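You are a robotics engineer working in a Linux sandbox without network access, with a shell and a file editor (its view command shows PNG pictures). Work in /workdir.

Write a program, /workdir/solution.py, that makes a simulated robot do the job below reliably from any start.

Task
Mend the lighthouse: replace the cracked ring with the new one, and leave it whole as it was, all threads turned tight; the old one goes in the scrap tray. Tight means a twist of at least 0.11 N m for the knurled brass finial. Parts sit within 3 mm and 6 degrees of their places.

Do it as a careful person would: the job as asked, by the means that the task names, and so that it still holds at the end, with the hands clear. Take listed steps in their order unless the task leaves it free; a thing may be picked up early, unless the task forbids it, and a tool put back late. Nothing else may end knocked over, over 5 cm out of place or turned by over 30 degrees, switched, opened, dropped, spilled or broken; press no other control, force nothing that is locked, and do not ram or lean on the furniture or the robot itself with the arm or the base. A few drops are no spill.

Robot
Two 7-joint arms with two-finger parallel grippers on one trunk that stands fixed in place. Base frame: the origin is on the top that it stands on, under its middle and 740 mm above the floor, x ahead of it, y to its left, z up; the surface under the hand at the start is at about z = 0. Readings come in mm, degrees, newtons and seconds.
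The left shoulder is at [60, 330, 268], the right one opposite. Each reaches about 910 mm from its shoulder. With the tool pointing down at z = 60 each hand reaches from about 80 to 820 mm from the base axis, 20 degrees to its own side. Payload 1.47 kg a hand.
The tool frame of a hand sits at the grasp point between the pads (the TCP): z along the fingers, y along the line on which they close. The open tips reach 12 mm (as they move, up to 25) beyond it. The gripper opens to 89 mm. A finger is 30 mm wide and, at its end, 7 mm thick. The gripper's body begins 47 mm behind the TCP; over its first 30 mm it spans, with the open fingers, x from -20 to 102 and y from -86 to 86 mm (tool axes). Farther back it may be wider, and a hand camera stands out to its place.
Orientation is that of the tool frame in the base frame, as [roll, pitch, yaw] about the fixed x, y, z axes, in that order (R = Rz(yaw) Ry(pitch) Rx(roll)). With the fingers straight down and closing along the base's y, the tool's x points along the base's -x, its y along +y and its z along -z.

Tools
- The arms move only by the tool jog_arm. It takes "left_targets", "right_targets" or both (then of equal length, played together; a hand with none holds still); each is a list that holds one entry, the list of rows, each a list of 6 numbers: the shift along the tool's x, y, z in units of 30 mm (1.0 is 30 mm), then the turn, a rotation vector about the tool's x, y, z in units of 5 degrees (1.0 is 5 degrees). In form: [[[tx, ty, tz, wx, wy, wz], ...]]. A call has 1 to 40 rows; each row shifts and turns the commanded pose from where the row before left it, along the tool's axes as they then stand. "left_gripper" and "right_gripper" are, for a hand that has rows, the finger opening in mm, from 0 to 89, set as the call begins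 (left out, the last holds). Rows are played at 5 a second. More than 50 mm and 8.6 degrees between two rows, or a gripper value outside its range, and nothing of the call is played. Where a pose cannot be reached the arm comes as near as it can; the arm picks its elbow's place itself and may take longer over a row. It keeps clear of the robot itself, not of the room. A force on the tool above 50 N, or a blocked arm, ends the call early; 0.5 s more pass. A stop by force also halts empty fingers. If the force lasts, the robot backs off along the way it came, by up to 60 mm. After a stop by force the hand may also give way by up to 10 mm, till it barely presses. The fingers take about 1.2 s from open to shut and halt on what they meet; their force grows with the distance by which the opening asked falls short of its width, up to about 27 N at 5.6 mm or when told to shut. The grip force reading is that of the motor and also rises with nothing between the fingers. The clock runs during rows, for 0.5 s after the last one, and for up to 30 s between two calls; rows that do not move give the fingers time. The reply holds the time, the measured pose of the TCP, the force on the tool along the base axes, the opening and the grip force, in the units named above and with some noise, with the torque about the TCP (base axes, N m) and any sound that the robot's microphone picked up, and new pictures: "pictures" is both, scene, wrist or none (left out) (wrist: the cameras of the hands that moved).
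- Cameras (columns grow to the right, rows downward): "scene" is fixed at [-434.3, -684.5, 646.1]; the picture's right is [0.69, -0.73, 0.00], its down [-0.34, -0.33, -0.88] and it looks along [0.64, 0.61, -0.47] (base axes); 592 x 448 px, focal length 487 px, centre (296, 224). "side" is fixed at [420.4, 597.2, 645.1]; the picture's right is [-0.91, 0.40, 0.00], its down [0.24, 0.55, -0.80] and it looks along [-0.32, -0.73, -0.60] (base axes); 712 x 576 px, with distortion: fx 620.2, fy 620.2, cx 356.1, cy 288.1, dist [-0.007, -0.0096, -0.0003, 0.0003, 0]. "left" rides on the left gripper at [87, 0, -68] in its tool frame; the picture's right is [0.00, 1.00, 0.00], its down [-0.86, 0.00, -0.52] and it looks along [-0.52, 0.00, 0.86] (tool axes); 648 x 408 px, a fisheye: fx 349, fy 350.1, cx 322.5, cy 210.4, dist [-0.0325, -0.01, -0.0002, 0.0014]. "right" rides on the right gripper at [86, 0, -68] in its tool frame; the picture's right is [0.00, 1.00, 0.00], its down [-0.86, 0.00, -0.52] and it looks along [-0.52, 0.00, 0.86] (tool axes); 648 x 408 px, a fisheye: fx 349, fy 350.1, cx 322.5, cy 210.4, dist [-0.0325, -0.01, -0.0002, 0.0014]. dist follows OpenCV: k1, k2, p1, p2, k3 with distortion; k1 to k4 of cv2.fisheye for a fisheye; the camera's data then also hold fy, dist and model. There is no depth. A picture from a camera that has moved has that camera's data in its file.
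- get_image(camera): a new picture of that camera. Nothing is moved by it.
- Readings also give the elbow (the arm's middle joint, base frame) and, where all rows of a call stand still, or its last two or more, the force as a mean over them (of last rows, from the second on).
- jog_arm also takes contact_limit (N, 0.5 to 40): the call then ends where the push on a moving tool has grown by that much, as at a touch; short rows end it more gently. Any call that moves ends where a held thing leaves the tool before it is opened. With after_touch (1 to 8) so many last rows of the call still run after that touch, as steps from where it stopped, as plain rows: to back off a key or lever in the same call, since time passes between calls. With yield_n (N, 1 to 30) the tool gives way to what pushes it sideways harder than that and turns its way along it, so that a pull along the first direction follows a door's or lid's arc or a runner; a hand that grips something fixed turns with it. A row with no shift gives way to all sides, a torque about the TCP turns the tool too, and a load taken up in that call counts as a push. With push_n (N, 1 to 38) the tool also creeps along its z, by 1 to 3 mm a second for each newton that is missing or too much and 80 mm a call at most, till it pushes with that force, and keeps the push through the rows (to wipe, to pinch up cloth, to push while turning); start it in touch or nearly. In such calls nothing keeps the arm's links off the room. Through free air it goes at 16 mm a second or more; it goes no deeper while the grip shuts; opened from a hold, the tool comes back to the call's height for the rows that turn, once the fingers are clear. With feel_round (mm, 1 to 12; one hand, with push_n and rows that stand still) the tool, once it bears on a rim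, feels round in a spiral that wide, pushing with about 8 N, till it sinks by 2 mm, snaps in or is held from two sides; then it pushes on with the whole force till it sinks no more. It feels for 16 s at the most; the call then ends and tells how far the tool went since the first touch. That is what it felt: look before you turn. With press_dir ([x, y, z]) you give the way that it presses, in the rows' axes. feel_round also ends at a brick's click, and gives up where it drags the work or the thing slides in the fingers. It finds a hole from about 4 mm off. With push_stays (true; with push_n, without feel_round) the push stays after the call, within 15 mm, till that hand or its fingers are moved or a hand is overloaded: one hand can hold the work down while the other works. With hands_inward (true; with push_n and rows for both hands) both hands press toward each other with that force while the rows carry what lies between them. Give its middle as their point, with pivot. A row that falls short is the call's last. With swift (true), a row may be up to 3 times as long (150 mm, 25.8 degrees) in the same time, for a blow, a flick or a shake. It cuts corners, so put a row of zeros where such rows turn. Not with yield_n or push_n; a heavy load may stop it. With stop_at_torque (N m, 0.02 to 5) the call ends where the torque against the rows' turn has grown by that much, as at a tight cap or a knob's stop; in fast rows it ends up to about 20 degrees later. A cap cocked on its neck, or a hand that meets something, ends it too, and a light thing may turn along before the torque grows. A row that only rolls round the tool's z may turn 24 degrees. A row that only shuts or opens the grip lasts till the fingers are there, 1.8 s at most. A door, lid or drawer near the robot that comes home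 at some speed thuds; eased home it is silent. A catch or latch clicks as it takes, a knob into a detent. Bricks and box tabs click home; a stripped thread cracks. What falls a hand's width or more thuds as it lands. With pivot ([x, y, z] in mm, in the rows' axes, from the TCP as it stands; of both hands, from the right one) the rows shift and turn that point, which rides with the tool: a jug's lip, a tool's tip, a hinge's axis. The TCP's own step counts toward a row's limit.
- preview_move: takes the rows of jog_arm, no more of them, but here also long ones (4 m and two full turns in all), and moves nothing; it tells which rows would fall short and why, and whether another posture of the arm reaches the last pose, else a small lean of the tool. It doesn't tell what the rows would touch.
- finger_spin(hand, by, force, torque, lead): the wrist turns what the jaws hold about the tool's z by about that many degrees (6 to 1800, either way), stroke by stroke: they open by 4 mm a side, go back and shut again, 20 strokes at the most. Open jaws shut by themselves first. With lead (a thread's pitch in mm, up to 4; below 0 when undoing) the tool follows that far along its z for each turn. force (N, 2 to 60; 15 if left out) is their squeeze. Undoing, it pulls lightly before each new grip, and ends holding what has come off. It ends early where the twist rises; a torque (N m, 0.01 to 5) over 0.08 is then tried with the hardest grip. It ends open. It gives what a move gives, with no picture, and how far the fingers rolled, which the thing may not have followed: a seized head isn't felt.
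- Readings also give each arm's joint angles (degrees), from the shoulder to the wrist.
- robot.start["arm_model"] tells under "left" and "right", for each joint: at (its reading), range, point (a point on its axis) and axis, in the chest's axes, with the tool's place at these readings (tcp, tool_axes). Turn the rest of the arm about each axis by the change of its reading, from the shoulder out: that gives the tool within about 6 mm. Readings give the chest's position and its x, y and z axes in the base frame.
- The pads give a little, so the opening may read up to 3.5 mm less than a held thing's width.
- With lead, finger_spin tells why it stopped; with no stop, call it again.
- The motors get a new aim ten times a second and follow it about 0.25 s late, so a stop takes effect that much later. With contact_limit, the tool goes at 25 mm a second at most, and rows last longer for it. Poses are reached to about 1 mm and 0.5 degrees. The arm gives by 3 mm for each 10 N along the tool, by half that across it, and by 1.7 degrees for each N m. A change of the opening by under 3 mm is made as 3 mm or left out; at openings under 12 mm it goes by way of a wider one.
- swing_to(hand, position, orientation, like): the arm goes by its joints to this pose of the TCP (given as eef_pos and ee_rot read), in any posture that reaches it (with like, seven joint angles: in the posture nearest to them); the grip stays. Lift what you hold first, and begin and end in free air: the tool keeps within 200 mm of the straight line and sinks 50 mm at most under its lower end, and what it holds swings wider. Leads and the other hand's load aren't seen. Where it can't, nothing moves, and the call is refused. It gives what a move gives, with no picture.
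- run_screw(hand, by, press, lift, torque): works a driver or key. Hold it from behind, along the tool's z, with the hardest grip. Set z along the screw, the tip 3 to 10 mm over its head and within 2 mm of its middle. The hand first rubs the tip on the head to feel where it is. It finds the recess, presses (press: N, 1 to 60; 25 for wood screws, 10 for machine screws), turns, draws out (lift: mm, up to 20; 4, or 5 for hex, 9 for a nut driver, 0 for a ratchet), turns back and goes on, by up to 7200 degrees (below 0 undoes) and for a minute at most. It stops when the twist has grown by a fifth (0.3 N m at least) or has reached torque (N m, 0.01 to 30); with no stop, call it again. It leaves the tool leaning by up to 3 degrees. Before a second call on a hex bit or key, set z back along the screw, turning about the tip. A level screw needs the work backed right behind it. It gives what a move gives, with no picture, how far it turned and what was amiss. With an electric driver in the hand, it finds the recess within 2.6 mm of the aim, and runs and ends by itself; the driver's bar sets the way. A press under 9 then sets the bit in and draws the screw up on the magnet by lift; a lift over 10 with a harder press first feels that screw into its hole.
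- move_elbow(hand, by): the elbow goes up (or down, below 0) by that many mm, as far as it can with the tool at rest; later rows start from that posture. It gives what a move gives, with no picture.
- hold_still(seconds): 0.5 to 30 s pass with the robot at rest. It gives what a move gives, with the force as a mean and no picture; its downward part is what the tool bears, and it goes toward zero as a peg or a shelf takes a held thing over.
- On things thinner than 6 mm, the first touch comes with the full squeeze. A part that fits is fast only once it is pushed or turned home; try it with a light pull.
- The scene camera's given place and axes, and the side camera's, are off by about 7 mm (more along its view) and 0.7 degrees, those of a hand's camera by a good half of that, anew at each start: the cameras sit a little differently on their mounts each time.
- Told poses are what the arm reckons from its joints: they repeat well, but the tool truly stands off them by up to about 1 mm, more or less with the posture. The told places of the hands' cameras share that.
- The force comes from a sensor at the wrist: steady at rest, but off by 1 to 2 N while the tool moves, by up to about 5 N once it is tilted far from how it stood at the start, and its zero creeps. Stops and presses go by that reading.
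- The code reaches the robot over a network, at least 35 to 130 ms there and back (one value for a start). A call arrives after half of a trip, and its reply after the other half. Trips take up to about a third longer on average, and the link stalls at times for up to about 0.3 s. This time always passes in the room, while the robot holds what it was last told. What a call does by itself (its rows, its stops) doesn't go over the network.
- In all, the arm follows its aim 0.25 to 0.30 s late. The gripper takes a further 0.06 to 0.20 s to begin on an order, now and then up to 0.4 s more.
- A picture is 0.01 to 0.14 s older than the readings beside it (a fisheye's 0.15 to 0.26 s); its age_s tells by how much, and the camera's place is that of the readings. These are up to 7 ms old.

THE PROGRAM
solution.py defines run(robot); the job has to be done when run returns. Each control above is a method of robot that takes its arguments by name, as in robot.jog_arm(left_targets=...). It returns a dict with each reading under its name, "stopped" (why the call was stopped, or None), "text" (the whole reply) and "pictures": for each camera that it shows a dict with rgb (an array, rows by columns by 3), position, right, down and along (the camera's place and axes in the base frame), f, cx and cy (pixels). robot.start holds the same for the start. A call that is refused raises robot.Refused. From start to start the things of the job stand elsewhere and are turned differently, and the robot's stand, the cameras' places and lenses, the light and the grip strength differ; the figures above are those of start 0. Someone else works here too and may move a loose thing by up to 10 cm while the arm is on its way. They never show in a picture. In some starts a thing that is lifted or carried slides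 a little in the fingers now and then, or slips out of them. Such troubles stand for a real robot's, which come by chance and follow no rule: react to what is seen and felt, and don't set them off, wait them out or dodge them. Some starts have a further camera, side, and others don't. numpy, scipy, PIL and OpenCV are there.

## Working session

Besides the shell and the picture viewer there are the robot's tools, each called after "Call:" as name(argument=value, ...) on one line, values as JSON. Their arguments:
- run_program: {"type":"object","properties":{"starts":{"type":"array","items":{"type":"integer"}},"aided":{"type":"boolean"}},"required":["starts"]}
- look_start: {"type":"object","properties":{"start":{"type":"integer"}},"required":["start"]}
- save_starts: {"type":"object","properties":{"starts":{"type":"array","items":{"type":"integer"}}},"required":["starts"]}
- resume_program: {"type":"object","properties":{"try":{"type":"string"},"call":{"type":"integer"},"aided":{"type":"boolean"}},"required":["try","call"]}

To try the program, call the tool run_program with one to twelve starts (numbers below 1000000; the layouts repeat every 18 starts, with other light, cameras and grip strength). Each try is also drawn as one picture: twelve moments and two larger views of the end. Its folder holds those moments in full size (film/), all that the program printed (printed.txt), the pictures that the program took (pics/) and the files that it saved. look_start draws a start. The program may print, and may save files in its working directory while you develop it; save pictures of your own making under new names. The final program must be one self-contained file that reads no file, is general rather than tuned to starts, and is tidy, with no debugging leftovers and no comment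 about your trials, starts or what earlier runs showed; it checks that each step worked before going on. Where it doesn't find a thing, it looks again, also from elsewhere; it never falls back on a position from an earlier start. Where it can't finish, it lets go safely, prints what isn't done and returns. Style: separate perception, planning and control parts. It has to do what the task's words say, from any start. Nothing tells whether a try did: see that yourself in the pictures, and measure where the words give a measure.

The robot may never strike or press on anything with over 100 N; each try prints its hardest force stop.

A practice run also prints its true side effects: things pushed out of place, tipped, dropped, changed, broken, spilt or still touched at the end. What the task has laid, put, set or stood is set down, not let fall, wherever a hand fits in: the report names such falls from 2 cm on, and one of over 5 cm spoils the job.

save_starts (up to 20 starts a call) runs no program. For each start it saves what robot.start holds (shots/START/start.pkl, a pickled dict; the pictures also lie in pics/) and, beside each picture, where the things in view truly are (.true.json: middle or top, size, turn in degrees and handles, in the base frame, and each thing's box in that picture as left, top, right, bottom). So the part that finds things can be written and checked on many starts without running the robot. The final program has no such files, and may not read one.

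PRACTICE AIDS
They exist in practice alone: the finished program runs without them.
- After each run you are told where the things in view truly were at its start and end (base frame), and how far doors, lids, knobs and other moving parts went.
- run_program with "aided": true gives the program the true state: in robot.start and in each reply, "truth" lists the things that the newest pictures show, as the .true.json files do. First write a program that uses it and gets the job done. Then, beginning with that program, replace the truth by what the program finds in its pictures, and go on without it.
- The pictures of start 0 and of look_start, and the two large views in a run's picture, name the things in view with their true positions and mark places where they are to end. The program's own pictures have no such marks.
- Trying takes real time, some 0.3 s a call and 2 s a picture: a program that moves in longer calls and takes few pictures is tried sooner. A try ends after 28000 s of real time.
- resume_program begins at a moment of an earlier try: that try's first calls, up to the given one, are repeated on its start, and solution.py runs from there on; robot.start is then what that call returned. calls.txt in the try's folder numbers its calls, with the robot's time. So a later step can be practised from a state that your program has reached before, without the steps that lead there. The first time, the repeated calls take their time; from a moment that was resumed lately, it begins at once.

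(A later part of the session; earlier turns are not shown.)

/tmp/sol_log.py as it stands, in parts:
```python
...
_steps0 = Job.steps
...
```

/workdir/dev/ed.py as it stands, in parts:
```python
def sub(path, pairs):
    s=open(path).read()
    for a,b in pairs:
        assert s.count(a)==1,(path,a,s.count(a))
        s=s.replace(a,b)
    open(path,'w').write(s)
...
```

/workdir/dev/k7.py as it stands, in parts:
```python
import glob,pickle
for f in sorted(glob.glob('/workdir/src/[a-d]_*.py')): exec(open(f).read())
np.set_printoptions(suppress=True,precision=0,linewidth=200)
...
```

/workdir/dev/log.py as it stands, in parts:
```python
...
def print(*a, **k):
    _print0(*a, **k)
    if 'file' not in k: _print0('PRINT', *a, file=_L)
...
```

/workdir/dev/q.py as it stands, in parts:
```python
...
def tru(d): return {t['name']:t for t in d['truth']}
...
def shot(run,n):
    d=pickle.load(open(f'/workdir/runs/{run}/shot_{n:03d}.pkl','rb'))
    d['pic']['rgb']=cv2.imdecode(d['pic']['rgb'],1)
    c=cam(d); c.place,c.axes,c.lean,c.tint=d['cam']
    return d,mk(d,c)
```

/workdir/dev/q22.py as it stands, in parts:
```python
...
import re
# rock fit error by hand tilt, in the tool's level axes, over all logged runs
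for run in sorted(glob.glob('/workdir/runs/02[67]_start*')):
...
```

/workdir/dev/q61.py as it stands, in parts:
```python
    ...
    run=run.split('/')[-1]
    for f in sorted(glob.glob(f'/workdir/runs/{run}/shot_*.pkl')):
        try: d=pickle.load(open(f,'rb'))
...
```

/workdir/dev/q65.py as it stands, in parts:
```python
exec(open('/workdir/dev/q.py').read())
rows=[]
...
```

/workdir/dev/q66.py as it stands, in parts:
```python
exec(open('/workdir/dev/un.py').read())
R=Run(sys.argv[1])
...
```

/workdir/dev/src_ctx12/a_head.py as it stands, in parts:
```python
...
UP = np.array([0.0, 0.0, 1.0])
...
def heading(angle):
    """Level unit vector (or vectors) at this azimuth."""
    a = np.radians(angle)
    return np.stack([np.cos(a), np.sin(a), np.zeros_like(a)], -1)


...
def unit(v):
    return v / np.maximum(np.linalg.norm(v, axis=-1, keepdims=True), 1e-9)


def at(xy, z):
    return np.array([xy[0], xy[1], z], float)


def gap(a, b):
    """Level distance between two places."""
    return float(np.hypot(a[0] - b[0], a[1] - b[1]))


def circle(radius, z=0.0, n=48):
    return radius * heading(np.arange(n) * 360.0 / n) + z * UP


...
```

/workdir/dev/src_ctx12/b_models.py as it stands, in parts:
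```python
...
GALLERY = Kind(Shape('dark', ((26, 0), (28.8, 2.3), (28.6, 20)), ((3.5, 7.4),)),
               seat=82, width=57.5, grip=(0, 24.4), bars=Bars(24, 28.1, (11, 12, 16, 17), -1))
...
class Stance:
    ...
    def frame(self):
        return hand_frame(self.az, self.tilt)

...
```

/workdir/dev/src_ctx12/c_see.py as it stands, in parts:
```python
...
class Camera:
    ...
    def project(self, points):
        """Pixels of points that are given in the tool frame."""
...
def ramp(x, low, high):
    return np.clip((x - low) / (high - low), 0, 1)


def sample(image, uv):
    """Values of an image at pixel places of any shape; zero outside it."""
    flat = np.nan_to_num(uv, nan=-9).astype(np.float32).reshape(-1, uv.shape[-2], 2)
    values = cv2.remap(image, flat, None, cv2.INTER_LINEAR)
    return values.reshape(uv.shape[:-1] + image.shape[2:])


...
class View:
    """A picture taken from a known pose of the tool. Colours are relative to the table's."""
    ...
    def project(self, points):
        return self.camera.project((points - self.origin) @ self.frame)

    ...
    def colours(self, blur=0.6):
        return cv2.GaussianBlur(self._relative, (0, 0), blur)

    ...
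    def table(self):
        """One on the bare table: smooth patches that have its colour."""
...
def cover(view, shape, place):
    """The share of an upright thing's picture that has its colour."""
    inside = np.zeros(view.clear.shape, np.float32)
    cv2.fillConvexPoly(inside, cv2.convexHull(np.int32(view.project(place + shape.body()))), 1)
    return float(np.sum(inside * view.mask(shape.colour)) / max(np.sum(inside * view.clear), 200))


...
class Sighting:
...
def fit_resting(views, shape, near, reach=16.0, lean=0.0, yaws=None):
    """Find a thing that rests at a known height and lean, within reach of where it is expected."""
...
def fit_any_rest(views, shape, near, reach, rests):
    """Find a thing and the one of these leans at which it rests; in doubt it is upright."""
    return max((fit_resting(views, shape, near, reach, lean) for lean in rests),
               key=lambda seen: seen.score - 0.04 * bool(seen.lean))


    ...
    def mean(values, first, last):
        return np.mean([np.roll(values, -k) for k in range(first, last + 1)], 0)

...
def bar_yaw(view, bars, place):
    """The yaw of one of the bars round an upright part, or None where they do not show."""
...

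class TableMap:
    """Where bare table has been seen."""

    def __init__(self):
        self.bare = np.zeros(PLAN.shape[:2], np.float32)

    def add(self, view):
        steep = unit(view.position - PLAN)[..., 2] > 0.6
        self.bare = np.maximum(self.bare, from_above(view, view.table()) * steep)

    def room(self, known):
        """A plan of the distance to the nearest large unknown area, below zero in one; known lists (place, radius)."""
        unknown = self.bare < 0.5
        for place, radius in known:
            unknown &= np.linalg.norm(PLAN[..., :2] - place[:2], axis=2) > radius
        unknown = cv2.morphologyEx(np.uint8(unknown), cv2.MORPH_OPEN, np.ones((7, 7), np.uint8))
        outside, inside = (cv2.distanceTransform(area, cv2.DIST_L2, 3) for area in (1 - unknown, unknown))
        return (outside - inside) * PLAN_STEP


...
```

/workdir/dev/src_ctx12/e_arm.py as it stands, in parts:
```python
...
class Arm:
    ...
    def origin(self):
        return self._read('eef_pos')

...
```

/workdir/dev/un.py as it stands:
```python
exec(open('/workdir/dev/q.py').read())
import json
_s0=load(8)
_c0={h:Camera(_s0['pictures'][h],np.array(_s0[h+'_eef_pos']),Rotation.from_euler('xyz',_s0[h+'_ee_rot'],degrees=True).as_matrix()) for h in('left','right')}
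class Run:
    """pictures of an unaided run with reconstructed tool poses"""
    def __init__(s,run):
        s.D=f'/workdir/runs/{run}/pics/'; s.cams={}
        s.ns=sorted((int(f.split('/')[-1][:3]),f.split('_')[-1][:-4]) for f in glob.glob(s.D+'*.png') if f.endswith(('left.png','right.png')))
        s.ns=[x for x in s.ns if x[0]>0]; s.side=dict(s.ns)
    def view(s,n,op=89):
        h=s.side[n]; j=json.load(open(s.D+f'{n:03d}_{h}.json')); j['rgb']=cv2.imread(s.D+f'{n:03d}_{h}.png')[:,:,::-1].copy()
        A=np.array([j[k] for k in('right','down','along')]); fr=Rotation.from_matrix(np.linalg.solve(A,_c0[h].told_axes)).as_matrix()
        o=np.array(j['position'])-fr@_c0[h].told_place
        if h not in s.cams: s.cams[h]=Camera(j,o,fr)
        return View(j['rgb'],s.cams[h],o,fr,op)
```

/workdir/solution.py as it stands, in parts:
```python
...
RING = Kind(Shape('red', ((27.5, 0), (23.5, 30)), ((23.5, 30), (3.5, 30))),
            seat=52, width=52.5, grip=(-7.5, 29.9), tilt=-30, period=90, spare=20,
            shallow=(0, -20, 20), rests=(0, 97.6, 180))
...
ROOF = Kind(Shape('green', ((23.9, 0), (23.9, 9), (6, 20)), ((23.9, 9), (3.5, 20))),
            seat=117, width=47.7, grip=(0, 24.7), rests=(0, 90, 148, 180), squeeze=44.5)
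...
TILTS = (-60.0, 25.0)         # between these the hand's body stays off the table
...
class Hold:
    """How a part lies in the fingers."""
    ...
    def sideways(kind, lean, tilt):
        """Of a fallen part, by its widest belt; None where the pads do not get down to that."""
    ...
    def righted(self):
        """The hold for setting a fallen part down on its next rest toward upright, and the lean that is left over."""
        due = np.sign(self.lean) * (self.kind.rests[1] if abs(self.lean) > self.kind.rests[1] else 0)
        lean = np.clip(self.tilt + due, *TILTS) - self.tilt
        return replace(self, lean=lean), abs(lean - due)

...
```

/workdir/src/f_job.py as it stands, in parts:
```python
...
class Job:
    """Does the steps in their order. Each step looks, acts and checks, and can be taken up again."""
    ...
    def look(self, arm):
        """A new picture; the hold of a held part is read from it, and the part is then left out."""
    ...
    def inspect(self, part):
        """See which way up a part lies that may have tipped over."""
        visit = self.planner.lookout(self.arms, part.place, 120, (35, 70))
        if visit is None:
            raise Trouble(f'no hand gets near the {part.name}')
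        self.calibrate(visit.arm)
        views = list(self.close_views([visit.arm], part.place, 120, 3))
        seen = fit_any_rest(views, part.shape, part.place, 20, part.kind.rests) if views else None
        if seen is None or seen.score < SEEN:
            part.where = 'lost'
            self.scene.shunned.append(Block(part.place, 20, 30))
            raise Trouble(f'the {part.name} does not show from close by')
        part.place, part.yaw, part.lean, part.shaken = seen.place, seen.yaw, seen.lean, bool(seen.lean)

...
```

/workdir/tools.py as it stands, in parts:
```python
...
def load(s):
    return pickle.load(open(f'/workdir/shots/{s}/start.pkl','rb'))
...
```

View /workdir/runs/067_start241/film.png

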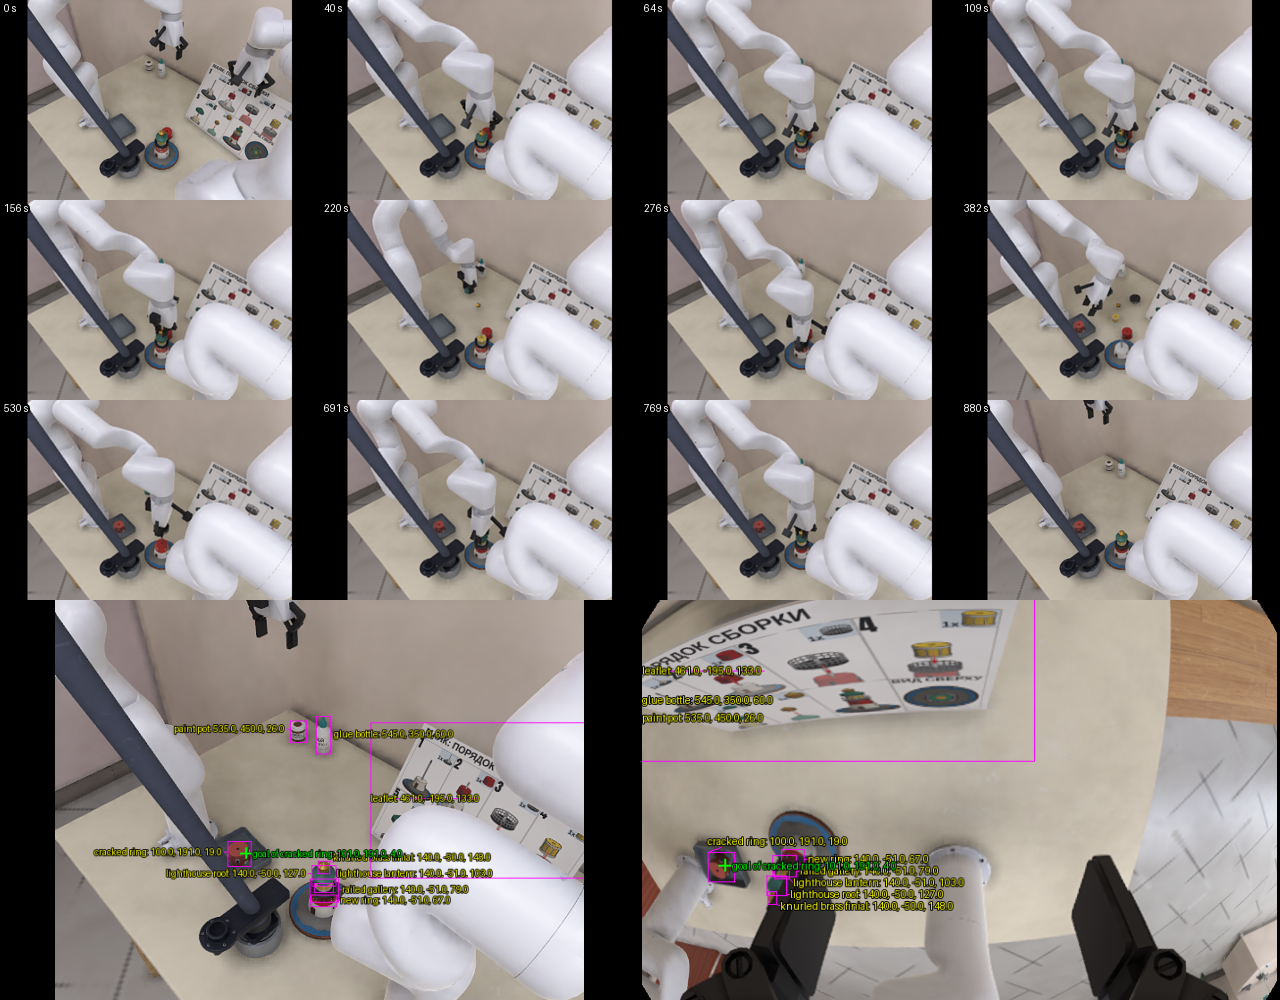

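```bash
cd /workdir && cat dev/q.py && cat > dev/q70.py <<'E'
exec(open('/workdir/dev/un.py').read())
R=Run('067_start241')
tiles=[]
for n,p in ((164,(140,-50,92)),(188,(437,142,10)),(192,(437,142,10)),(196,(437,142,10)),(323,(437,142,10)),(335,(139,-49,180)),(349,(140,-50,85)),(388,(140,-50,85))):
    v=R.view(n); u=v.project(np.array([p],float))[0]; 
    im=cv2.getRectSubPix(v.rgb,(170,170),(float(u[0]),float(u[1]))); im=cv2.resize(im,(340,340),interpolation=cv2.INTER_CUBIC)
    cv2.putText(im,str(n),(4,18),0,0.6,(255,255,0),2); tiles.append(im)
cv2.imwrite('/workdir/v/g241.png',np.vstack([np.hstack(tiles[:4]),np.hstack(tiles[4:])])[:,:,::-1])
E
python3 dev/q70.py
```

```text
import sys,time; sys.path.insert(0,'/workdir')
import glob
for f in sorted(glob.glob('/workdir/src/[a-c]_*.py')): exec(open(f).read())
from tools import shots, truth, sheet, load
np.set_printoptions(suppress=True,precision=2,linewidth=200)
def cam(d): return Camera(d['pic'],*d['pose'])
def mk(d,c=None): return View(d['pic']['rgb'],c or cam(d),*d['pose'],d['opening'])
def tru(d): return {t['name']:t for t in d['truth']}
NAMES={'new ring':RING,'cracked ring':RING,'railed gallery':GALLERY,'lighthouse lantern':LANTERN,'lighthouse roof':ROOF,'knurled brass finial':FINIAL}
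def draw(v,shape,o,f,img=None,k=3):
    if img is None: img=cv2.resize(v.rgb,None,fx=k,fy=k,interpolation=cv2.INTER_CUBIC)
    t=outline(v,shape,o,f,True)
    for p in v.project(o+t.points@f.T): cv2.circle(img,tuple(np.int32(np.round((p+.5)*k-.5))),1,(255,0,255),-1)
    return img
def crop(v,img,P,w=110,k=3):
    x,y=np.int32(v.project(P)); img=cv2.copyMakeBorder(img,w*k,w*k,w*k,w*k,0)
    return img[y*k:(y+2*w)*k,x*k:(x+2*w)*k]
def paint(v):
    out=np.zeros(v.rgb.shape,np.float32)
    for c,col in dict(red=(255,0,0),yellow=(255,255,0),green=(0,255,0),blue=(0,80,255),dark=(200,0,255),grey=(0,160,160)).items(): out+=v.mask(c)[...,None]*col
    out+=v.table()[...,None]*[150,150,130]
    out+=(1-v.clear)[...,None]*[60,30,30]
    return np.uint8(np.clip(out,0,255))
import pickle
def shot(run,n):
    d=pickle.load(open(f'/workdir/runs/{run}/shot_{n:03d}.pkl','rb'))
    d['pic']['rgb']=cv2.imdecode(d['pic']['rgb'],1)
    c=cam(d); c.place,c.axes,c.lean,c.tint=d['cam']
    return d,mk(d,c)
```

View /workdir/v/g241.png

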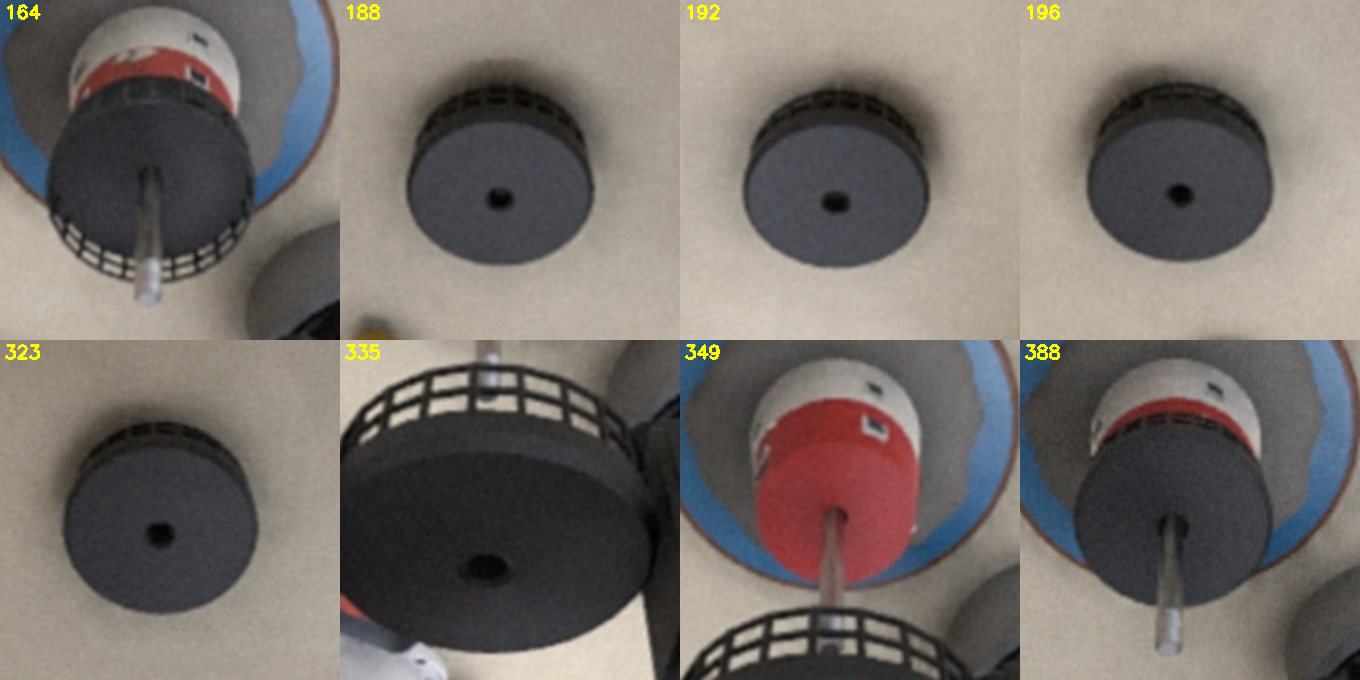

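```bash
cd /workdir && cat > dev/q71.py <<'E'
exec(open('/workdir/dev/un.py').read())
from multiprocessing import Pool
cv2.setNumThreads(1)
def wave(view, place, bars=GALLERY.bars):
    angle = np.arange(360.0)
    uv = view.project(place + bars.radius * heading(angle) + np.array(bars.heights)[:, None, None] * UP)
    facing = bars.side * heading(angle) @ unit(at(view.position - place, 0))
    weight = ramp(facing, 0.3, 0.9) * (sample(view.clear, uv).min(0) > 0.99)
    if weight.sum() < 40: return np.nan, np.nan
    blue = np.log(sample(view.colours(), uv)[..., 2] + 0.04).mean(0)
    m = np.average(blue, weights=weight)
    floor = np.log(sample(view.colours(), view.project(place + circle(14, 14)))[..., 2] + 0.04).mean()
    return abs(np.average((blue - m) * np.exp(1j * bars.count * np.radians(angle)), weights=weight)), m - floor
def job(run):
    R=Run(run); out=[]
    for n,h in R.ns:
        j=json.load(open(R.D+f'{n:03d}_{h}.json'))
        if j['position'][2]>215 and n>20: continue
        v=R.view(n,72)
        if not 115<v.origin[2]<140 or v.frame[2,2]>-0.99: continue
        best=None
        for back in ((0,) if v.origin[2]>125 else (35,70)):
            near=at(v.origin+back*v.frame[:,0],0)
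            if cover(v,GALLERY.shape,near)<0.45: continue
            s=fit_resting([v],GALLERY.shape,near,12)
            if s.score>0.45 and (best is None or s.score>best.score): best=s
        if best: out.append((run,n,round(v.origin[2]),round(best.score,2),*np.round(wave(v,best.place),3)))
    return out
runs=[d.split('/')[-1] for p in ('043','044','051','053','064','067') for d in sorted(glob.glob(f'/workdir/runs/{p}_*'))]
with Pool(4) as P: res=sum(P.map(job,runs),[])
pickle.dump(res,open('/workdir/v/gal.pkl','wb'))
print(len(res))
for r in sorted(res,key=lambda r:r[4])[:22]: print(*r)
print('by level')
for r in sorted(res,key=lambda r:r[5])[:16]: print(*r)
print('lookouts'); 
for r in res:
    if r[2]<125: print(*r)
E
nproc; time python3 dev/q71.py
```

```text
2
125
067_start241 323 130 0.74 0.002 0.014
053_start219 264 130 0.67 0.055 -0.028
064_start226 187 131 0.68 0.061 0.348
067_start237 187 130 0.79 0.063 0.045
053_start219 193 130 0.64 0.064 -0.01
064_start226 257 130 0.7 0.064 0.309
067_start237 262 130 0.79 0.066 0.001
064_start227 184 130 0.68 0.067 -0.075
053_start214 253 129 0.62 0.071 -0.048
053_start214 180 130 0.62 0.072 -0.057
064_start230 275 129 0.63 0.072 0.285
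064_start227 255 130 0.64 0.073 -0.043
064_start231 260 130 0.55 0.073 0.309
064_start231 175 130 0.52 0.074 0.335
043_start195 285 129 0.64 0.075 0.251
044_start201 183 130 0.7 0.082 -0.034
043_start196 180 131 0.56 0.083 0.233
043_start199 288 130 0.52 0.085 0.324
064_start225 262 128 0.57 0.085 0.325
064_start230 178 130 0.58 0.086 0.225
043_start199 187 130 0.53 0.087 0.303
064_start225 185 130 0.58 0.087 0.274
by level
043_start198 229 130 0.68 0.132 -0.157
043_start198 373 129 0.69 0.157 -0.131
067_start239 176 130 0.76 0.129 -0.093
064_start227 184 130 0.68 0.067 -0.075
067_start239 251 131 0.76 0.133 -0.074
053_start214 180 130 0.62 0.072 -0.057
053_start214 253 129 0.62 0.071 -0.048
064_start235 291 130 0.73 0.129 -0.045
064_start227 255 130 0.64 0.073 -0.043
053_start221 181 129 0.66 0.117 -0.041
053_start215 175 130 0.7 0.139 -0.035
044_start201 183 130 0.7 0.082 -0.034
064_start229 189 130 0.59 0.111 -0.031
053_start219 264 130 0.67 0.055 -0.028
064_start229 263 129 0.6 0.103 -0.026
064_start235 180 129 0.73 0.131 -0.019
lookouts
real	0m50.777s
user	1m38.301s
sys	0m1.382s
```

```bash
cd /workdir && cat > dev/k8.py <<'E'
import glob
for f in sorted(glob.glob('/workdir/src/[a-d]_*.py')): exec(open(f).read())
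np.set_printoptions(suppress=True,precision=1,linewidth=200)
G=replace(GALLERY,rests=(0,90,180))
for kind,name,lean in ((G,'gallery',180),(G,'gallery',90),(RING,'ring',180),(ROOF,'roof',180)):
    print(name,lean)
    for sense in (1,-1):
        for tilt in np.arange(TILTS[1],TILTS[0],-10):
            h=Hold.sideways(kind,sense*lean,tilt)
            if h and h.righted()[1]<35: print('  ',sense,tilt,h.offset,'set down at lean',h.righted()[0].lean,'hand tilt',h.tilt+h.righted()[0].lean,'left',h.righted()[1])
E
python3 dev/k8.py; ls dev | tr '\n' ' '; tail -32 runs/035_start160/solution.py | head -12
```

```text
gallery 180
   1 15.0 [-5.9  0.   8.9] set down at lean 105.0 hand tilt -60.0 left 15.0
   1 5.0 [-4.6  0.   5.6] set down at lean 115.0 hand tilt -60.0 left 25.0
gallery 90
   1 25.0 [-10.7   0.   15.1] set down at lean 5.0 hand tilt -60.0 left 5.0
   1 15.0 [-11.2   0.   13.9] set down at lean 15.0 hand tilt -60.0 left 15.0
   1 5.0 [-11.4   0.   12.6] set down at lean 25.0 hand tilt -60.0 left 25.0
   -1 -35.0 [10.1  0.  16.2] set down at lean -30.0 hand tilt 25.0 left 30.0
   -1 -45.0 [ 9.3  0.  17.2] set down at lean -20.0 hand tilt 25.0 left 20.0
   -1 -55.0 [ 8.3  0.  18. ] set down at lean -10.0 hand tilt 25.0 left 10.0
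ring 180
   1 25.0 [-10.3   0.    3.8] set down at lean 97.6 hand tilt -57.400000000000006 left 0.0
   1 15.0 [-7.9  0.  -0. ] set down at lean 105.0 hand tilt -60.0 left 7.400000000000006
   1 5.0 [-5.3  0.  -2.1] set down at lean 115.0 hand tilt -60.0 left 17.400000000000006
   1 -5.0 [-2.7  0.  -2.1] set down at lean 125.0 hand tilt -60.0 left 27.400000000000006
   -1 -25.0 [10.3  0.   3.8] set down at lean -130.0 hand tilt 25.0 left 32.400000000000006
roof 180
   1 25.0 [-5.9  0.  13.5] set down at lean 95.0 hand tilt -60.0 left 5.0
   1 15.0 [-5.2  0.  10.4] set down at lean 105.0 hand tilt -60.0 left 15.0
   1 5.0 [-4.4  0.   9.1] set down at lean 115.0 hand tilt -60.0 left 25.0
bars.pkl barsW.pkl base.py cam3.pkl col.py drop.py e1.py e10.py e11.py e12.py e13.py e14.py e2.py e20.py e21.py e222.py e222b.py e222c.py e222d.py e222e.py e3.py e30.py e4.py e40.py e5.py e6.py e7.py e8.py e9.py e_flip.py e_slip.py e_text.py ed.py final_v1.py final_v2.py final_v3.py final_v4.py heldall.pkl heldfin.pkl inj.py k1.py k2.py k3.py k4.py k4_a.pkl k4_b.pkl k5.py k6.py k7.py k8.py log.py m3.npy moves.py p1.py p2.py p3.py p4.py p5.py p6.py q.py q1.py q10.py q11.py q2.py q20.py q21.py q22.py q3.py q30.py q31.py q32.py q33.py q4.py q40.py q41.py q42.py q43.py q44.py q45.py q46.py q47.py q48.py q49.py q5.py q50.py q51.py q52.py q53.py q54.py q55.py q56.py q57.py q6.py q60.py q61.py q62.py q63.py q64.py q65.py q66.py q67.py q7.py q70.py q71.py q8.py q9.py src_ctx10 src_ctx11 src_ctx12 src_ctx4 src_ctx5 src_ctx7a src_ctx7b src_ctx8a src_ctx8b src_ctx9a src_ctx9b stray.py sum.py tints.pkl turn.py un.py verify.py x0.py yaws.py yaws2.py     try: _run0(r)
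    finally: print('calls', r.n, 'pics', _S['n'], 'real', round(time.time() - t))

# ---------------- dev: let parts fall on purpose, to exercise the recovery ----------------
import os, re
_START = int(re.search(r'start(\d+)', os.getcwd()).group(1))
_PLANS = [
    {('finial', 'table'): (-45, 90), ('lantern', 'rod'): (-58, 70)},
    {('lantern', 'table'): (-60, 70), ('new ring', 'rod'): (25, 80)},
    {('roof', 'table'): (-60, 90), ('finial', 'rod'): (-45, 90)},
    {('gallery', 'table'): (-60, 80), ('cracked ring', 'tray'): (25, 90)},
]
```

```bash
cd /workdir && sed -i 's/v.origin+back\*v.frame\[:,0\]/v.origin-back*v.frame[:,0]/; s/if not 115<v.origin\[2\]<140/if not 115<v.origin[2]<125/' dev/q71.py && python3 dev/q71.py | sed -n '/lookouts/,$p'; grep -l "tilt 1[78][0-9] " runs/*/log.txt | tr '\n' ' '; echo; grep -H "fit yellow.*tilt 1[78][0-9] " runs/*/log.txt | awk -F: '{print $1}' | uniq -c; grep -H "fit dark.*tilt \(1[0-9][0-9]\|[89][0-9]\) " runs/*/log.txt | cut -c1-150 | head
```

```text
lookouts
067_start237 286 119 0.72 0.127 0.139
067_start237 290 119 0.74 0.113 0.14
067_start237 294 120 0.75 0.086 0.24
067_start241 188 119 0.64 0.002 -0.019
067_start241 192 120 0.64 0.001 0.018
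067_start241 196 119 0.73 0.004 -0.033
runs/026_start1/log.txt runs/033_start144/log.txt runs/033_start149/log.txt runs/034_start148/log.txt runs/034_start152/log.txt runs/034_start156/log.txt runs/035_start160/log.txt runs/035_start161/log.txt runs/035_start163/log.txt runs/040_start185/log.txt 
      2 runs/026_start1/log.txt
     37 runs/033_start144/log.txt
     19 runs/034_start152/log.txt
     12 runs/034_start156/log.txt
      8 runs/035_start160/log.txt
     14 runs/040_start185/log.txt
```

```bash
cd /workdir && cat dev/drop.py; ls -t v | head -20
```

```text
# ---------------- dev: let parts fall on purpose, to exercise the recovery ----------------
import os, re
_START = int(re.search(r'start(\d+)', os.getcwd()).group(1))
_PLANS = [
    {('finial', 'table'): (-45, 90), ('lantern', 'rod'): (-58, 70)},
    {('lantern', 'table'): (-60, 70), ('new ring', 'rod'): (25, 80)},
    {('roof', 'table'): (-60, 90), ('finial', 'rod'): (-45, 90)},
    {('gallery', 'table'): (-60, 80), ('cracked ring', 'tray'): (25, 90)},
]
_DROPS = dict(_PLANS[_START % len(_PLANS)])
_deliver0 = Job.deliver
def _deliver(self, arm, where):
    key = (arm.part.name, where)
    if key in _DROPS:
        tilt, z = _DROPS.pop(key)
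        visit = self.planner.park(arm, arm.part, True)
        self.travel(visit)
        s = arm.stance
        for az in sorted(arm.bearing(s.point) + np.arange(-140, 141, 20), key=lambda a: abs(a - s.az)):
            goal = Stance(at(visit.place, z), az, tilt); pts = goal.point + hand_points(89) @ goal.frame.T
            mid = replace(goal, point=at(visit.place, 200))
            if min(b.distance(pts).min() for b in self.scene.blocks()) > 25 and read_plan(self.scene.room(), pts).min() > 20 and arm.reaches([s.at_height(200), mid, goal]):
                arm.go([s.at_height(200), mid, goal]); break
        print('DROP', key, arm.stance.tilt)
        arm.way_out = arm.stance.at_height(200)
        try: arm.set_fingers(85)
        finally: arm.wait(2)
    return _deliver0(self, arm, where)
Job.deliver = _deliver
gal.pkl
g241.png
q68.png
q67.png
q65.png
q60.png
q53.png
s206.png
end043.png
q45.png
a.png
b.png
c5.png
c4.png
c3.png
c2.png
c1.png
c0.png
right1.png
right0.png
```

```bash
cd /workdir && cat > dev/q72.py <<'E'
exec(open('/workdir/dev/q.py').read())
rows={0:[],180:[]}
for run in ('033_start144','034_start152','034_start156','035_start160'):
    got={0:0,180:0}
    for f in sorted(glob.glob(f'/workdir/runs/{run}/shot_*.pkl')):
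        d=pickle.load(open(f,'rb')); t=tru(d).get('lighthouse lantern')
        if not t: continue
        c=np.array(t['centre'],float); tilt=t.get('tilt') or 0; k=0 if tilt<3 else 180 if tilt>177 else None
        if k is None or c[2]>20 or got[k]>=1 or not 110<d['pose'][0][2]<150 or gap(c,d['pose'][0])>80 or d['part']: continue
        d,v=shot(run,int(f[-7:-4])); u=v.project(c[None])[0]
        im=cv2.resize(cv2.getRectSubPix(v.rgb,(100,100),(float(u[0]),float(u[1]))),(340,340),interpolation=cv2.INTER_CUBIC)
        cv2.putText(im,f'{run[4:]} tilt {k}',(4,18),0,0.6,(0,0,255),2); rows[k].append(im); got[k]+=1
n=max(len(r) for r in rows.values())
cv2.imwrite('/workdir/v/lan.png',np.vstack([np.hstack(r+[np.zeros((340,340,3),np.uint8)]*(n-len(r))) for r in rows.values()])[:,:,::-1])
E
python3 dev/q72.py
```

```text
(no output)
```

View /workdir/v/lan.png

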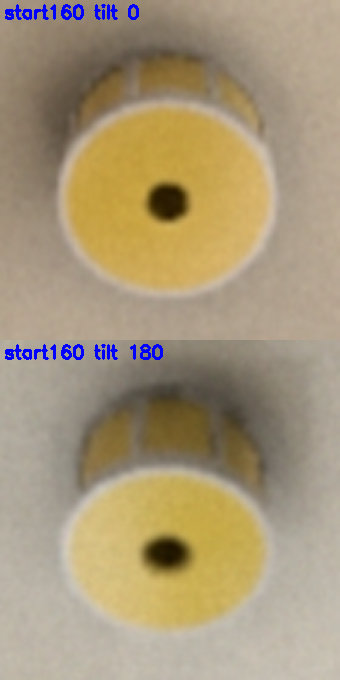

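```bash
cd /workdir && python3 - <<'E'
exec(open('dev/ed.py').read())
sub('src/c_see.py', [('''class TableMap:
''', '''def fit_fallen(views, kind, near):
    """Find a part that may have tipped over.

    The gallery has the same outline upside down, but its floor then hides the far side of its railing.
    """
    seen = fit_any_rest(views, kind.shape, near, 20, kind.rests)
    if kind is GALLERY and not seen.lean and all(bar_yaw(view, kind.bars, seen.place) is None for view in views):
        return replace(seen, lean=180.0)
    return seen


class TableMap:
''')])
sub('src/f_job.py', [("        seen = fit_any_rest(views, part.shape, part.place, 20, part.kind.rests) if views else None\n", "        seen = fit_fallen(views, part.kind, part.place) if views else None\n")])
E
cat > dev/e241.py <<'E'

RESUME = ('', 0)
def _steps(self):
    sc = self.scene; L = self.arms[0]
    print('at', L.stance, L.opening)
    sc.rock.where, sc.rock.place = 'table', at((140, -50), 0)
    sc.tray.where, sc.tray.place, sc.tray.yaw = 'table', at((101, 191), 0), -96
    sc.new.where, sc.new.place = 'table', at((232, 6), 0)
    for p, xy, t in zip(sc.upper, ((450, 130), (260, 111), (379, 291), (338, 170)), (0, 20, 71, 0)): p.where, p.place, p.twist = 'table', at(xy, 0), t
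    g = sc.upper[0]; g.where, g.shaken = 'lost', True
    import json, glob
    for f in sorted(glob.glob('/workdir/runs/067_start241/pics/*_left.json'))[1:9]:
        j = json.load(open(f))
        A = np.array([j[k] for k in ('right', 'down', 'along')]); fr = Rotation.from_matrix(np.linalg.solve(A, L.camera.told_axes)).as_matrix()
        sc.table.add(View(cv2.imread(f[:-4] + 'png')[:, :, ::-1].copy(), L.camera, np.array(j['position']) - fr @ L.camera.told_place, fr, 89))
    self.look(self.arms[1])
    return _steps0(self)[4:]
Job.steps = _steps
E
sed -n 133,146p runs/067_start241/calls.txt | tr '\n' ';'; ./build.sh log e241
```

```text
133 270.8 s get_image;134 275.8 s jog_arm;135 277.1 s jog_arm;136 278.4 s jog_arm;137 280.0 s jog_arm;138 281.1 s hold_still;139 285.8 s jog_arm;140 286.4 s preview_move;141 291.6 s jog_arm;142 291.9 s preview_move;143 296.2 s jog_arm;144 297.3 s hold_still;145 297.4 s get_image;146 298.4 s preview_move;2175 lines
```

Call:
resume_program(try="067_start241", call=145, aided=true)

```text
start 241: the program ran to its end; ended at 1078 s after 448 calls; force stops 0; side effects: none; picture: runs/068_start241/film.png
truly, at the start (base frame, mm): new ring middle [232.0, 6.0, 15.0], turned -165.0 degrees; railed gallery middle [140.0, -50.0, 92.0], turned -90.0 degrees; lighthouse lantern middle [140.0, -50.0, 103.0], turned -90.0 degrees; lighthouse roof middle [140.0, -50.0, 127.0], turned -90.0 degrees; knurled brass finial middle [140.0, -50.0, 148.0], turned -90.0 degrees; cracked ring middle [140.0, -50.0, 67.0], turned -90.0 degrees; mayak scrap top [101.0, 191.0, 4.0], turned -96.0 degrees; leaflet middle [461.0, -195.0, 133.0], turned -94.0 degrees; glue bottle middle [545.0, 350.0, 60.0], turned -90.0 degrees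; scrap tray middle [101.0, 191.0, 13.0], turned -96.0 degrees; lighthouse rock middle [140.0, -50.0, 73.0], turned -90.0 degrees
truly, at the end (base frame, mm): new ring middle [140.0, -50.0, 67.0], turned 179.0 degrees; railed gallery middle [140.0, -49.0, 92.0], turned -4.0 degrees; lighthouse lantern middle [139.0, -49.0, 103.0], turned -93.0 degrees; lighthouse roof middle [139.0, -49.0, 127.0], turned -93.0 degrees; knurled brass finial middle [140.0, -49.0, 148.0], turned 76.0 degrees; cracked ring middle [100.0, 191.0, 19.0], turned 162.0 degrees; mayak scrap top [101.0, 191.0, 4.0], turned -96.0 degrees; leaflet middle [461.0, -195.0, 133.0], turned -94.0 degrees; glue bottle middle [545.0, 350.0, 60.0], turned -90.0 degrees; paint pot middle [535.0, 450.0, 26.0], turned -60.0 degrees
at Stance(point=array([529.6, 167.4, 344.7]), az=np.float64(-139.1), tilt=np.float64(-5.9955304624956304e-18)) 88.4
Trying again: the lantern did not look seated.
Trying again: the roof has left the fingers.
The finial bore a twist of 0.15 N m.
The lighthouse is mended.
calls 445 pics 62 real 749
```

```bash
cd /workdir && ls runs | tail -5 && grep -n -i -E "fit dark|lean|upside|fallen|right" runs/068_start241/log.txt | cut -c1-220 | head -60
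```

```text
067_start245
067_start246
067_start247
067_start248
068_start241
6:   fit dark [435.8 132.1   0. ] 0.86 moved 4.1 
10:   fit dark [432.9 146.4   0. ] 0.94 moved 7.3 
34:   fit dark [437.3 139.4   0. ] 0.64 moved 8.3 
35:   fit dark [452.4 128.8   0. ] 0.25 moved 26.3 lean 90 to 139 
44:50   preview no: right hand would fall short: row 19, 20 (row 19: the arm would meet the other arm; short by 35.0 mm and 0.0 degrees; another posture of the arm reache
45:51   preview no: right hand would fall short: row 19, 20 (row 19: the arm would meet the other arm; short by 48.0 mm and 0.0 degrees; another posture of the arm reache
69:79   preview no: right hand would fall short: row 12, 13 (row 12: the arm would meet the other arm; short by 40.0 mm and 0.0 degrees; another posture of the arm reache
70:80   preview no: right hand would fall short: row 12, 13 (row 12: the arm would meet the other arm; short by 50.0 mm and 0.0 degrees; another posture of the arm reache
77:86 448.4 r feel<set_down [101.3, 183.2, 34.3] [-179.4, -30.3, 95.4] F [0.2, -0.1, 0.2] T 0.01 op 52.1 27.3 J [88, 23, 4, 126, 103, 0, -107] E [0, 164] stopped in row 8 (right hand): the force on the tool changed by as
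134:   plan best<righting<pick<fetch 60 0.2s ['l [437. 139.] roll 40 tilt 15 sw 0.0 c 3.3+0.0'] 0
137:   fit dark [435.9 139.4   0. ] 0.65 moved 1.4 lean 180.0 to -0 
140:   fit dark [441.9 139.5   0. ] 0.46 moved 6.1 lean 180.0 to 0 
157:   fit dark [412.9 163.8   0. ] 0.82 moved 6.5 err [1.9 0.8 0. ] tilt 0 yaw 2.0
158:   fit dark [420.4 169.2   0. ] 0.57 moved 12.5 lean 90 to 210 err [9.4 6.2 0. ] tilt 0 yaw 2.0
162:   fit dark [413.1 162.8   0. ] 0.96 moved 7.5 err [ 2.1 -0.2  0. ] tilt 0 yaw 2.0
173:   fit dark [412.5 163.2   0. ] 0.63 moved 0.7 err [1.5 0.2 0. ] tilt 0 yaw 2.0
174:   fit dark [430.4 160.1   0. ] 0.27 moved 17.5 lean 90 to 172 err [19.4 -2.9  0. ] tilt 0 yaw 2.0
178:   fit dark [412.  162.9   0. ] 0.72 moved 0.5 err [ 1.  -0.1  0. ] tilt 0 yaw 2.0
181:   fit dark [412.3 162.8   0. ] 0.39 moved 0.3 err [ 1.3 -0.2  0. ] tilt 0 yaw 2.0
286:   fit green [376.9 292.2   0. ] 0.57 moved 5.2 lean 90 to 156 err [-3.1  2.2  0. ] tilt 0 yaw -18.0
287:   fit green [385.2 291.6   0. ] 0.91 moved 6.3 lean 148 to 97 err [5.2 1.6 0. ] tilt 0 yaw -18.0
288:   fit green [385.  289.2   0. ] 0.90 moved 5.2 lean 180 to 0 err [ 5.  -0.8  0. ] tilt 0 yaw -18.0
293:   fit green [374.3 284.8   0. ] 0.56 moved 3.6 lean 90 to 226 err [-5.7 -5.2  0. ] tilt 0 yaw -18.0
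294:   fit green [379.5 292.9   0. ] 0.94 moved 6.0 lean 148 to 168 err [-0.5  2.9  0. ] tilt 0 yaw -18.0
295:   fit green [381.9 292.3   0. ] 0.92 moved 7.3 lean 180 to -0 err [1.9 2.3 0. ] tilt 0 yaw -18.0
307:   fit green [389.8 294.6   0. ] 0.30 moved 10.2 lean 90 to 198 err [9.8 4.6 0. ] tilt 0 yaw -18.0
308:   fit green [384.7 288.4   0. ] 0.39 moved 4.8 lean 148 to 262 err [ 4.7 -1.6  0. ] tilt 0 yaw -18.0
309:   fit green [384.6 293.6   0. ] 0.33 moved 5.2 lean 180 to 0 err [4.6 3.6 0. ] tilt 0 yaw -18.0
```

```bash
cd /workdir && diff <(cat dev/src_ctx12/*.py) <(cat src/*.py); cat build.sh; cat runs/068_start241/printed.txt | head -40
```

```text
674a675,685
> def fit_fallen(views, kind, near):
>     """Find a part that may have tipped over.
> 
>     The gallery has the same outline upside down, but its floor then hides the far side of its railing.
>     """
>     seen = fit_any_rest(views, kind.shape, near, 20, kind.rests)
>     if kind is GALLERY and not seen.lean and all(bar_yaw(view, kind.bars, seen.place) is None for view in views):
>         return replace(seen, lean=180.0)
>     return seen
> 
> 
1656c1667
<         seen = fit_any_rest(views, part.shape, part.place, 20, part.kind.rests) if views else None
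---
>         seen = fit_fallen(views, part.kind, part.place) if views else None
#!/bin/bash
cd /workdir
python3 - "$@" <<'P'
import glob,sys
s='\n\n\n'.join(open(f).read().strip('\n') for f in sorted(glob.glob('src/[a-z]_*.py')))+'\n'
for extra in sys.argv[1:]: s+=open(f'dev/{extra}.py').read()
open('solution.py','w').write(s)
compile(s,'solution.py','exec')
print(len(s.split('\n')),'lines')
P
at Stance(point=array([529.6, 167.4, 344.7]), az=np.float64(-139.1), tilt=np.float64(-5.9955304624956304e-18)) 88.4
Trying again: the lantern did not look seated.
Trying again: the roof has left the fingers.
The finial bore a twist of 0.15 N m.
The lighthouse is mended.
calls 445 pics 62 real 749
```

```bash
cd /workdir && ./build.sh && awk 'length>120' solution.py | wc -l && grep -n -E "open\(|np\.load|pickle|imwrite|truth|import " solution.py && cp solution.py dev/final_v5.py && cp -r src dev/src_ctx13 && python3 -m pyflakes solution.py 2>&1 | head; grep -n "#" solution.py | head -80
```

```text
2055 lines
0
6:import heapq
7:from contextlib import contextmanager, suppress
8:from dataclasses import dataclass, replace
10:import cv2
11:import numpy as np
12:from scipy.optimize import least_squares
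13:from scipy.spatial.transform import Rotation
python3.13: No module named pyflakes
63:# ======================================================================================
64:# Models of the things
65:# ======================================================================================
71:    profile: tuple            # outline of the coloured body
72:    marks: tuple = ()         # circles that show on its top
73:    framed: bool = False      # pale trim lies round the colour, so its edges are told by hue
74:    flats: tuple = (0, 0)     # half lengths of the straight sides of an oblong thing
75:    bare: float = 0.0         # radius within which the colour is missing
103:    side: int                 # they stand out on the side toward the camera (1) or on the far side (-1)
110:    seat: float               # height of its underside in the finished lighthouse
111:    width: float              # finger opening when it is held
112:    grip: tuple               # middle of its underside in the tool frame: x, z
113:    tilt: float = 0.0         # lean of the hand while the part is upright
114:    period: float = 360.0     # turn after which it looks the same
115:    spare: float = 16.0       # how much wider than it the fingers open to take it
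116:    shallow: tuple = ()       # tilts of the hand for grips that get it out of a tight spot
117:    rests: tuple = (0, 90)    # leans at which it may come to lie after a fall
118:    squeeze: float = 0.0      # opening asked to carry it; shutting on a pointed top would shoot it out
136:ROCK_STEPS = ((75, 12), (57, 26))           # radius and height of its rim and of its island
138:THREAD_PITCH, THREAD_START = 1.0, 143.0     # the finial's underside lies there before it is screwed on
139:TIGHT = 0.11                  # N m
142:TILTS = (-60.0, 25.0)         # between these the hand's body stays off the table
176:    offset: np.ndarray        # middle of its underside, in the tool frame
177:    tilt: float               # of the hand, at which the part is upright
178:    lean: float = 0.0         # of a fallen part where it is taken or set down, toward the camera's side
255:    place: np.ndarray         # middle of its underside
277:# ======================================================================================
278:# Perception
279:# ======================================================================================
281:CLIPPING = (246, 253)         # pixel values from which a channel may be and surely is overexposed
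295:        self.tint = None      # of the table, in this camera's pictures
449:    normals: np.ndarray       # outward, in the picture
556:    place: np.ndarray         # middle of the underside; under the middle of a fallen part
558:    yaw: float = 0.0          # of an oblong thing, or that toward which a fallen part leans
627:        shown = 0.7 if shape.framed and seen.lean else 1.0      # lying, it turns its trim to the camera
803:# ======================================================================================
804:# Planning
805:# ======================================================================================
807:LOW_WAY, HIGH_WAY, REST_HEIGHT = 225.0, 345.0, 400.0    # heights of the TCP on its way
808:TALLEST = 290.0                                         # unknown things are taken to be this tall
809:FREE_ROUND = 540.0                                      # farther from the robot they may be walls
810:MOST_ROLL = 145.0                                       # of the wrist, either way
811:MOST_REACH = 730.0                                      # from the shoulder to the wrist
812:USUAL_JOINTS = [0, -25, 0, 113, 0, 90, 0]               # of an arm at rest
821:    place: np.ndarray = None  # middle of its underside, as last known
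822:    kind: Kind = None         # of a part of the lighthouse
823:    yaw: float = 0.0          # of the tray, or that toward which a fallen part leans
825:    twist: float = 0.0        # how far a part is turned from the way it belongs
826:    bars_due: float = None    # the yaw of its bars as it belongs
827:    shaken: bool = False      # it may have tipped over since it was last seen
828:    relays: int = 0           # how often it has been set down only to be taken anew
859:        self.shunned = []     # spots that turned out to be taken
1008:        self.failed = []      # visits that went wrong, to be done in another way if there is one
1015:    # ---- costs
1048:        sag = 50 * ramp(abs(visit.goal.tilt), 30, 55)      # of the wrist's motor, while the hand leans far over
1106:    # ---- visits to choose from
1158:    # ---- choices
1239:    # ---- routes
1275:# ======================================================================================
1276:# Control: one arm
1277:# ======================================================================================
1280:SIDE_STIFFNESS, PUSH_STIFFNESS = 6.7, 3.4     # of the arm, N per mm
1292:        self.relaying = False  # the part is to be set down and taken anew
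1293:        self.taken_at = 0.0   # the hand's azimuth when it took the part
1294:        self.way_out = None   # the stance to back off to, while the hand is in among things
1297:    # ---- readings
1354:    # ---- moves
1485:# ======================================================================================
1486:# Control: the job
1487:# ======================================================================================
1489:SEEN, SURE = 0.2, 0.55        # agreements: enough where a thing is expected, and where it is not
1490:ATTEMPTS = 8                  # for each step
1492:WRINGING = ((0.09, 45), (0.125, 21), (0.15, 15), (0.15, 15))    # N m, and the turn within which each is due
1499:        self.setbacks = (Trouble, robot.Refused, ValueError, cv2.error)     # the last two from fits to poor pictures
1503:        self.window_yaw = None    # of the cracked ring as it sat
1504:        self.reseated = []        # parts that were taken off again because they sat high or askew
1531:    # ---- moving about
1587:    # ---- looking
1716:        rock.where = 'lost'       # it is searched for anew if the pictures do not bear it out
1731:    # ---- taking and putting
```

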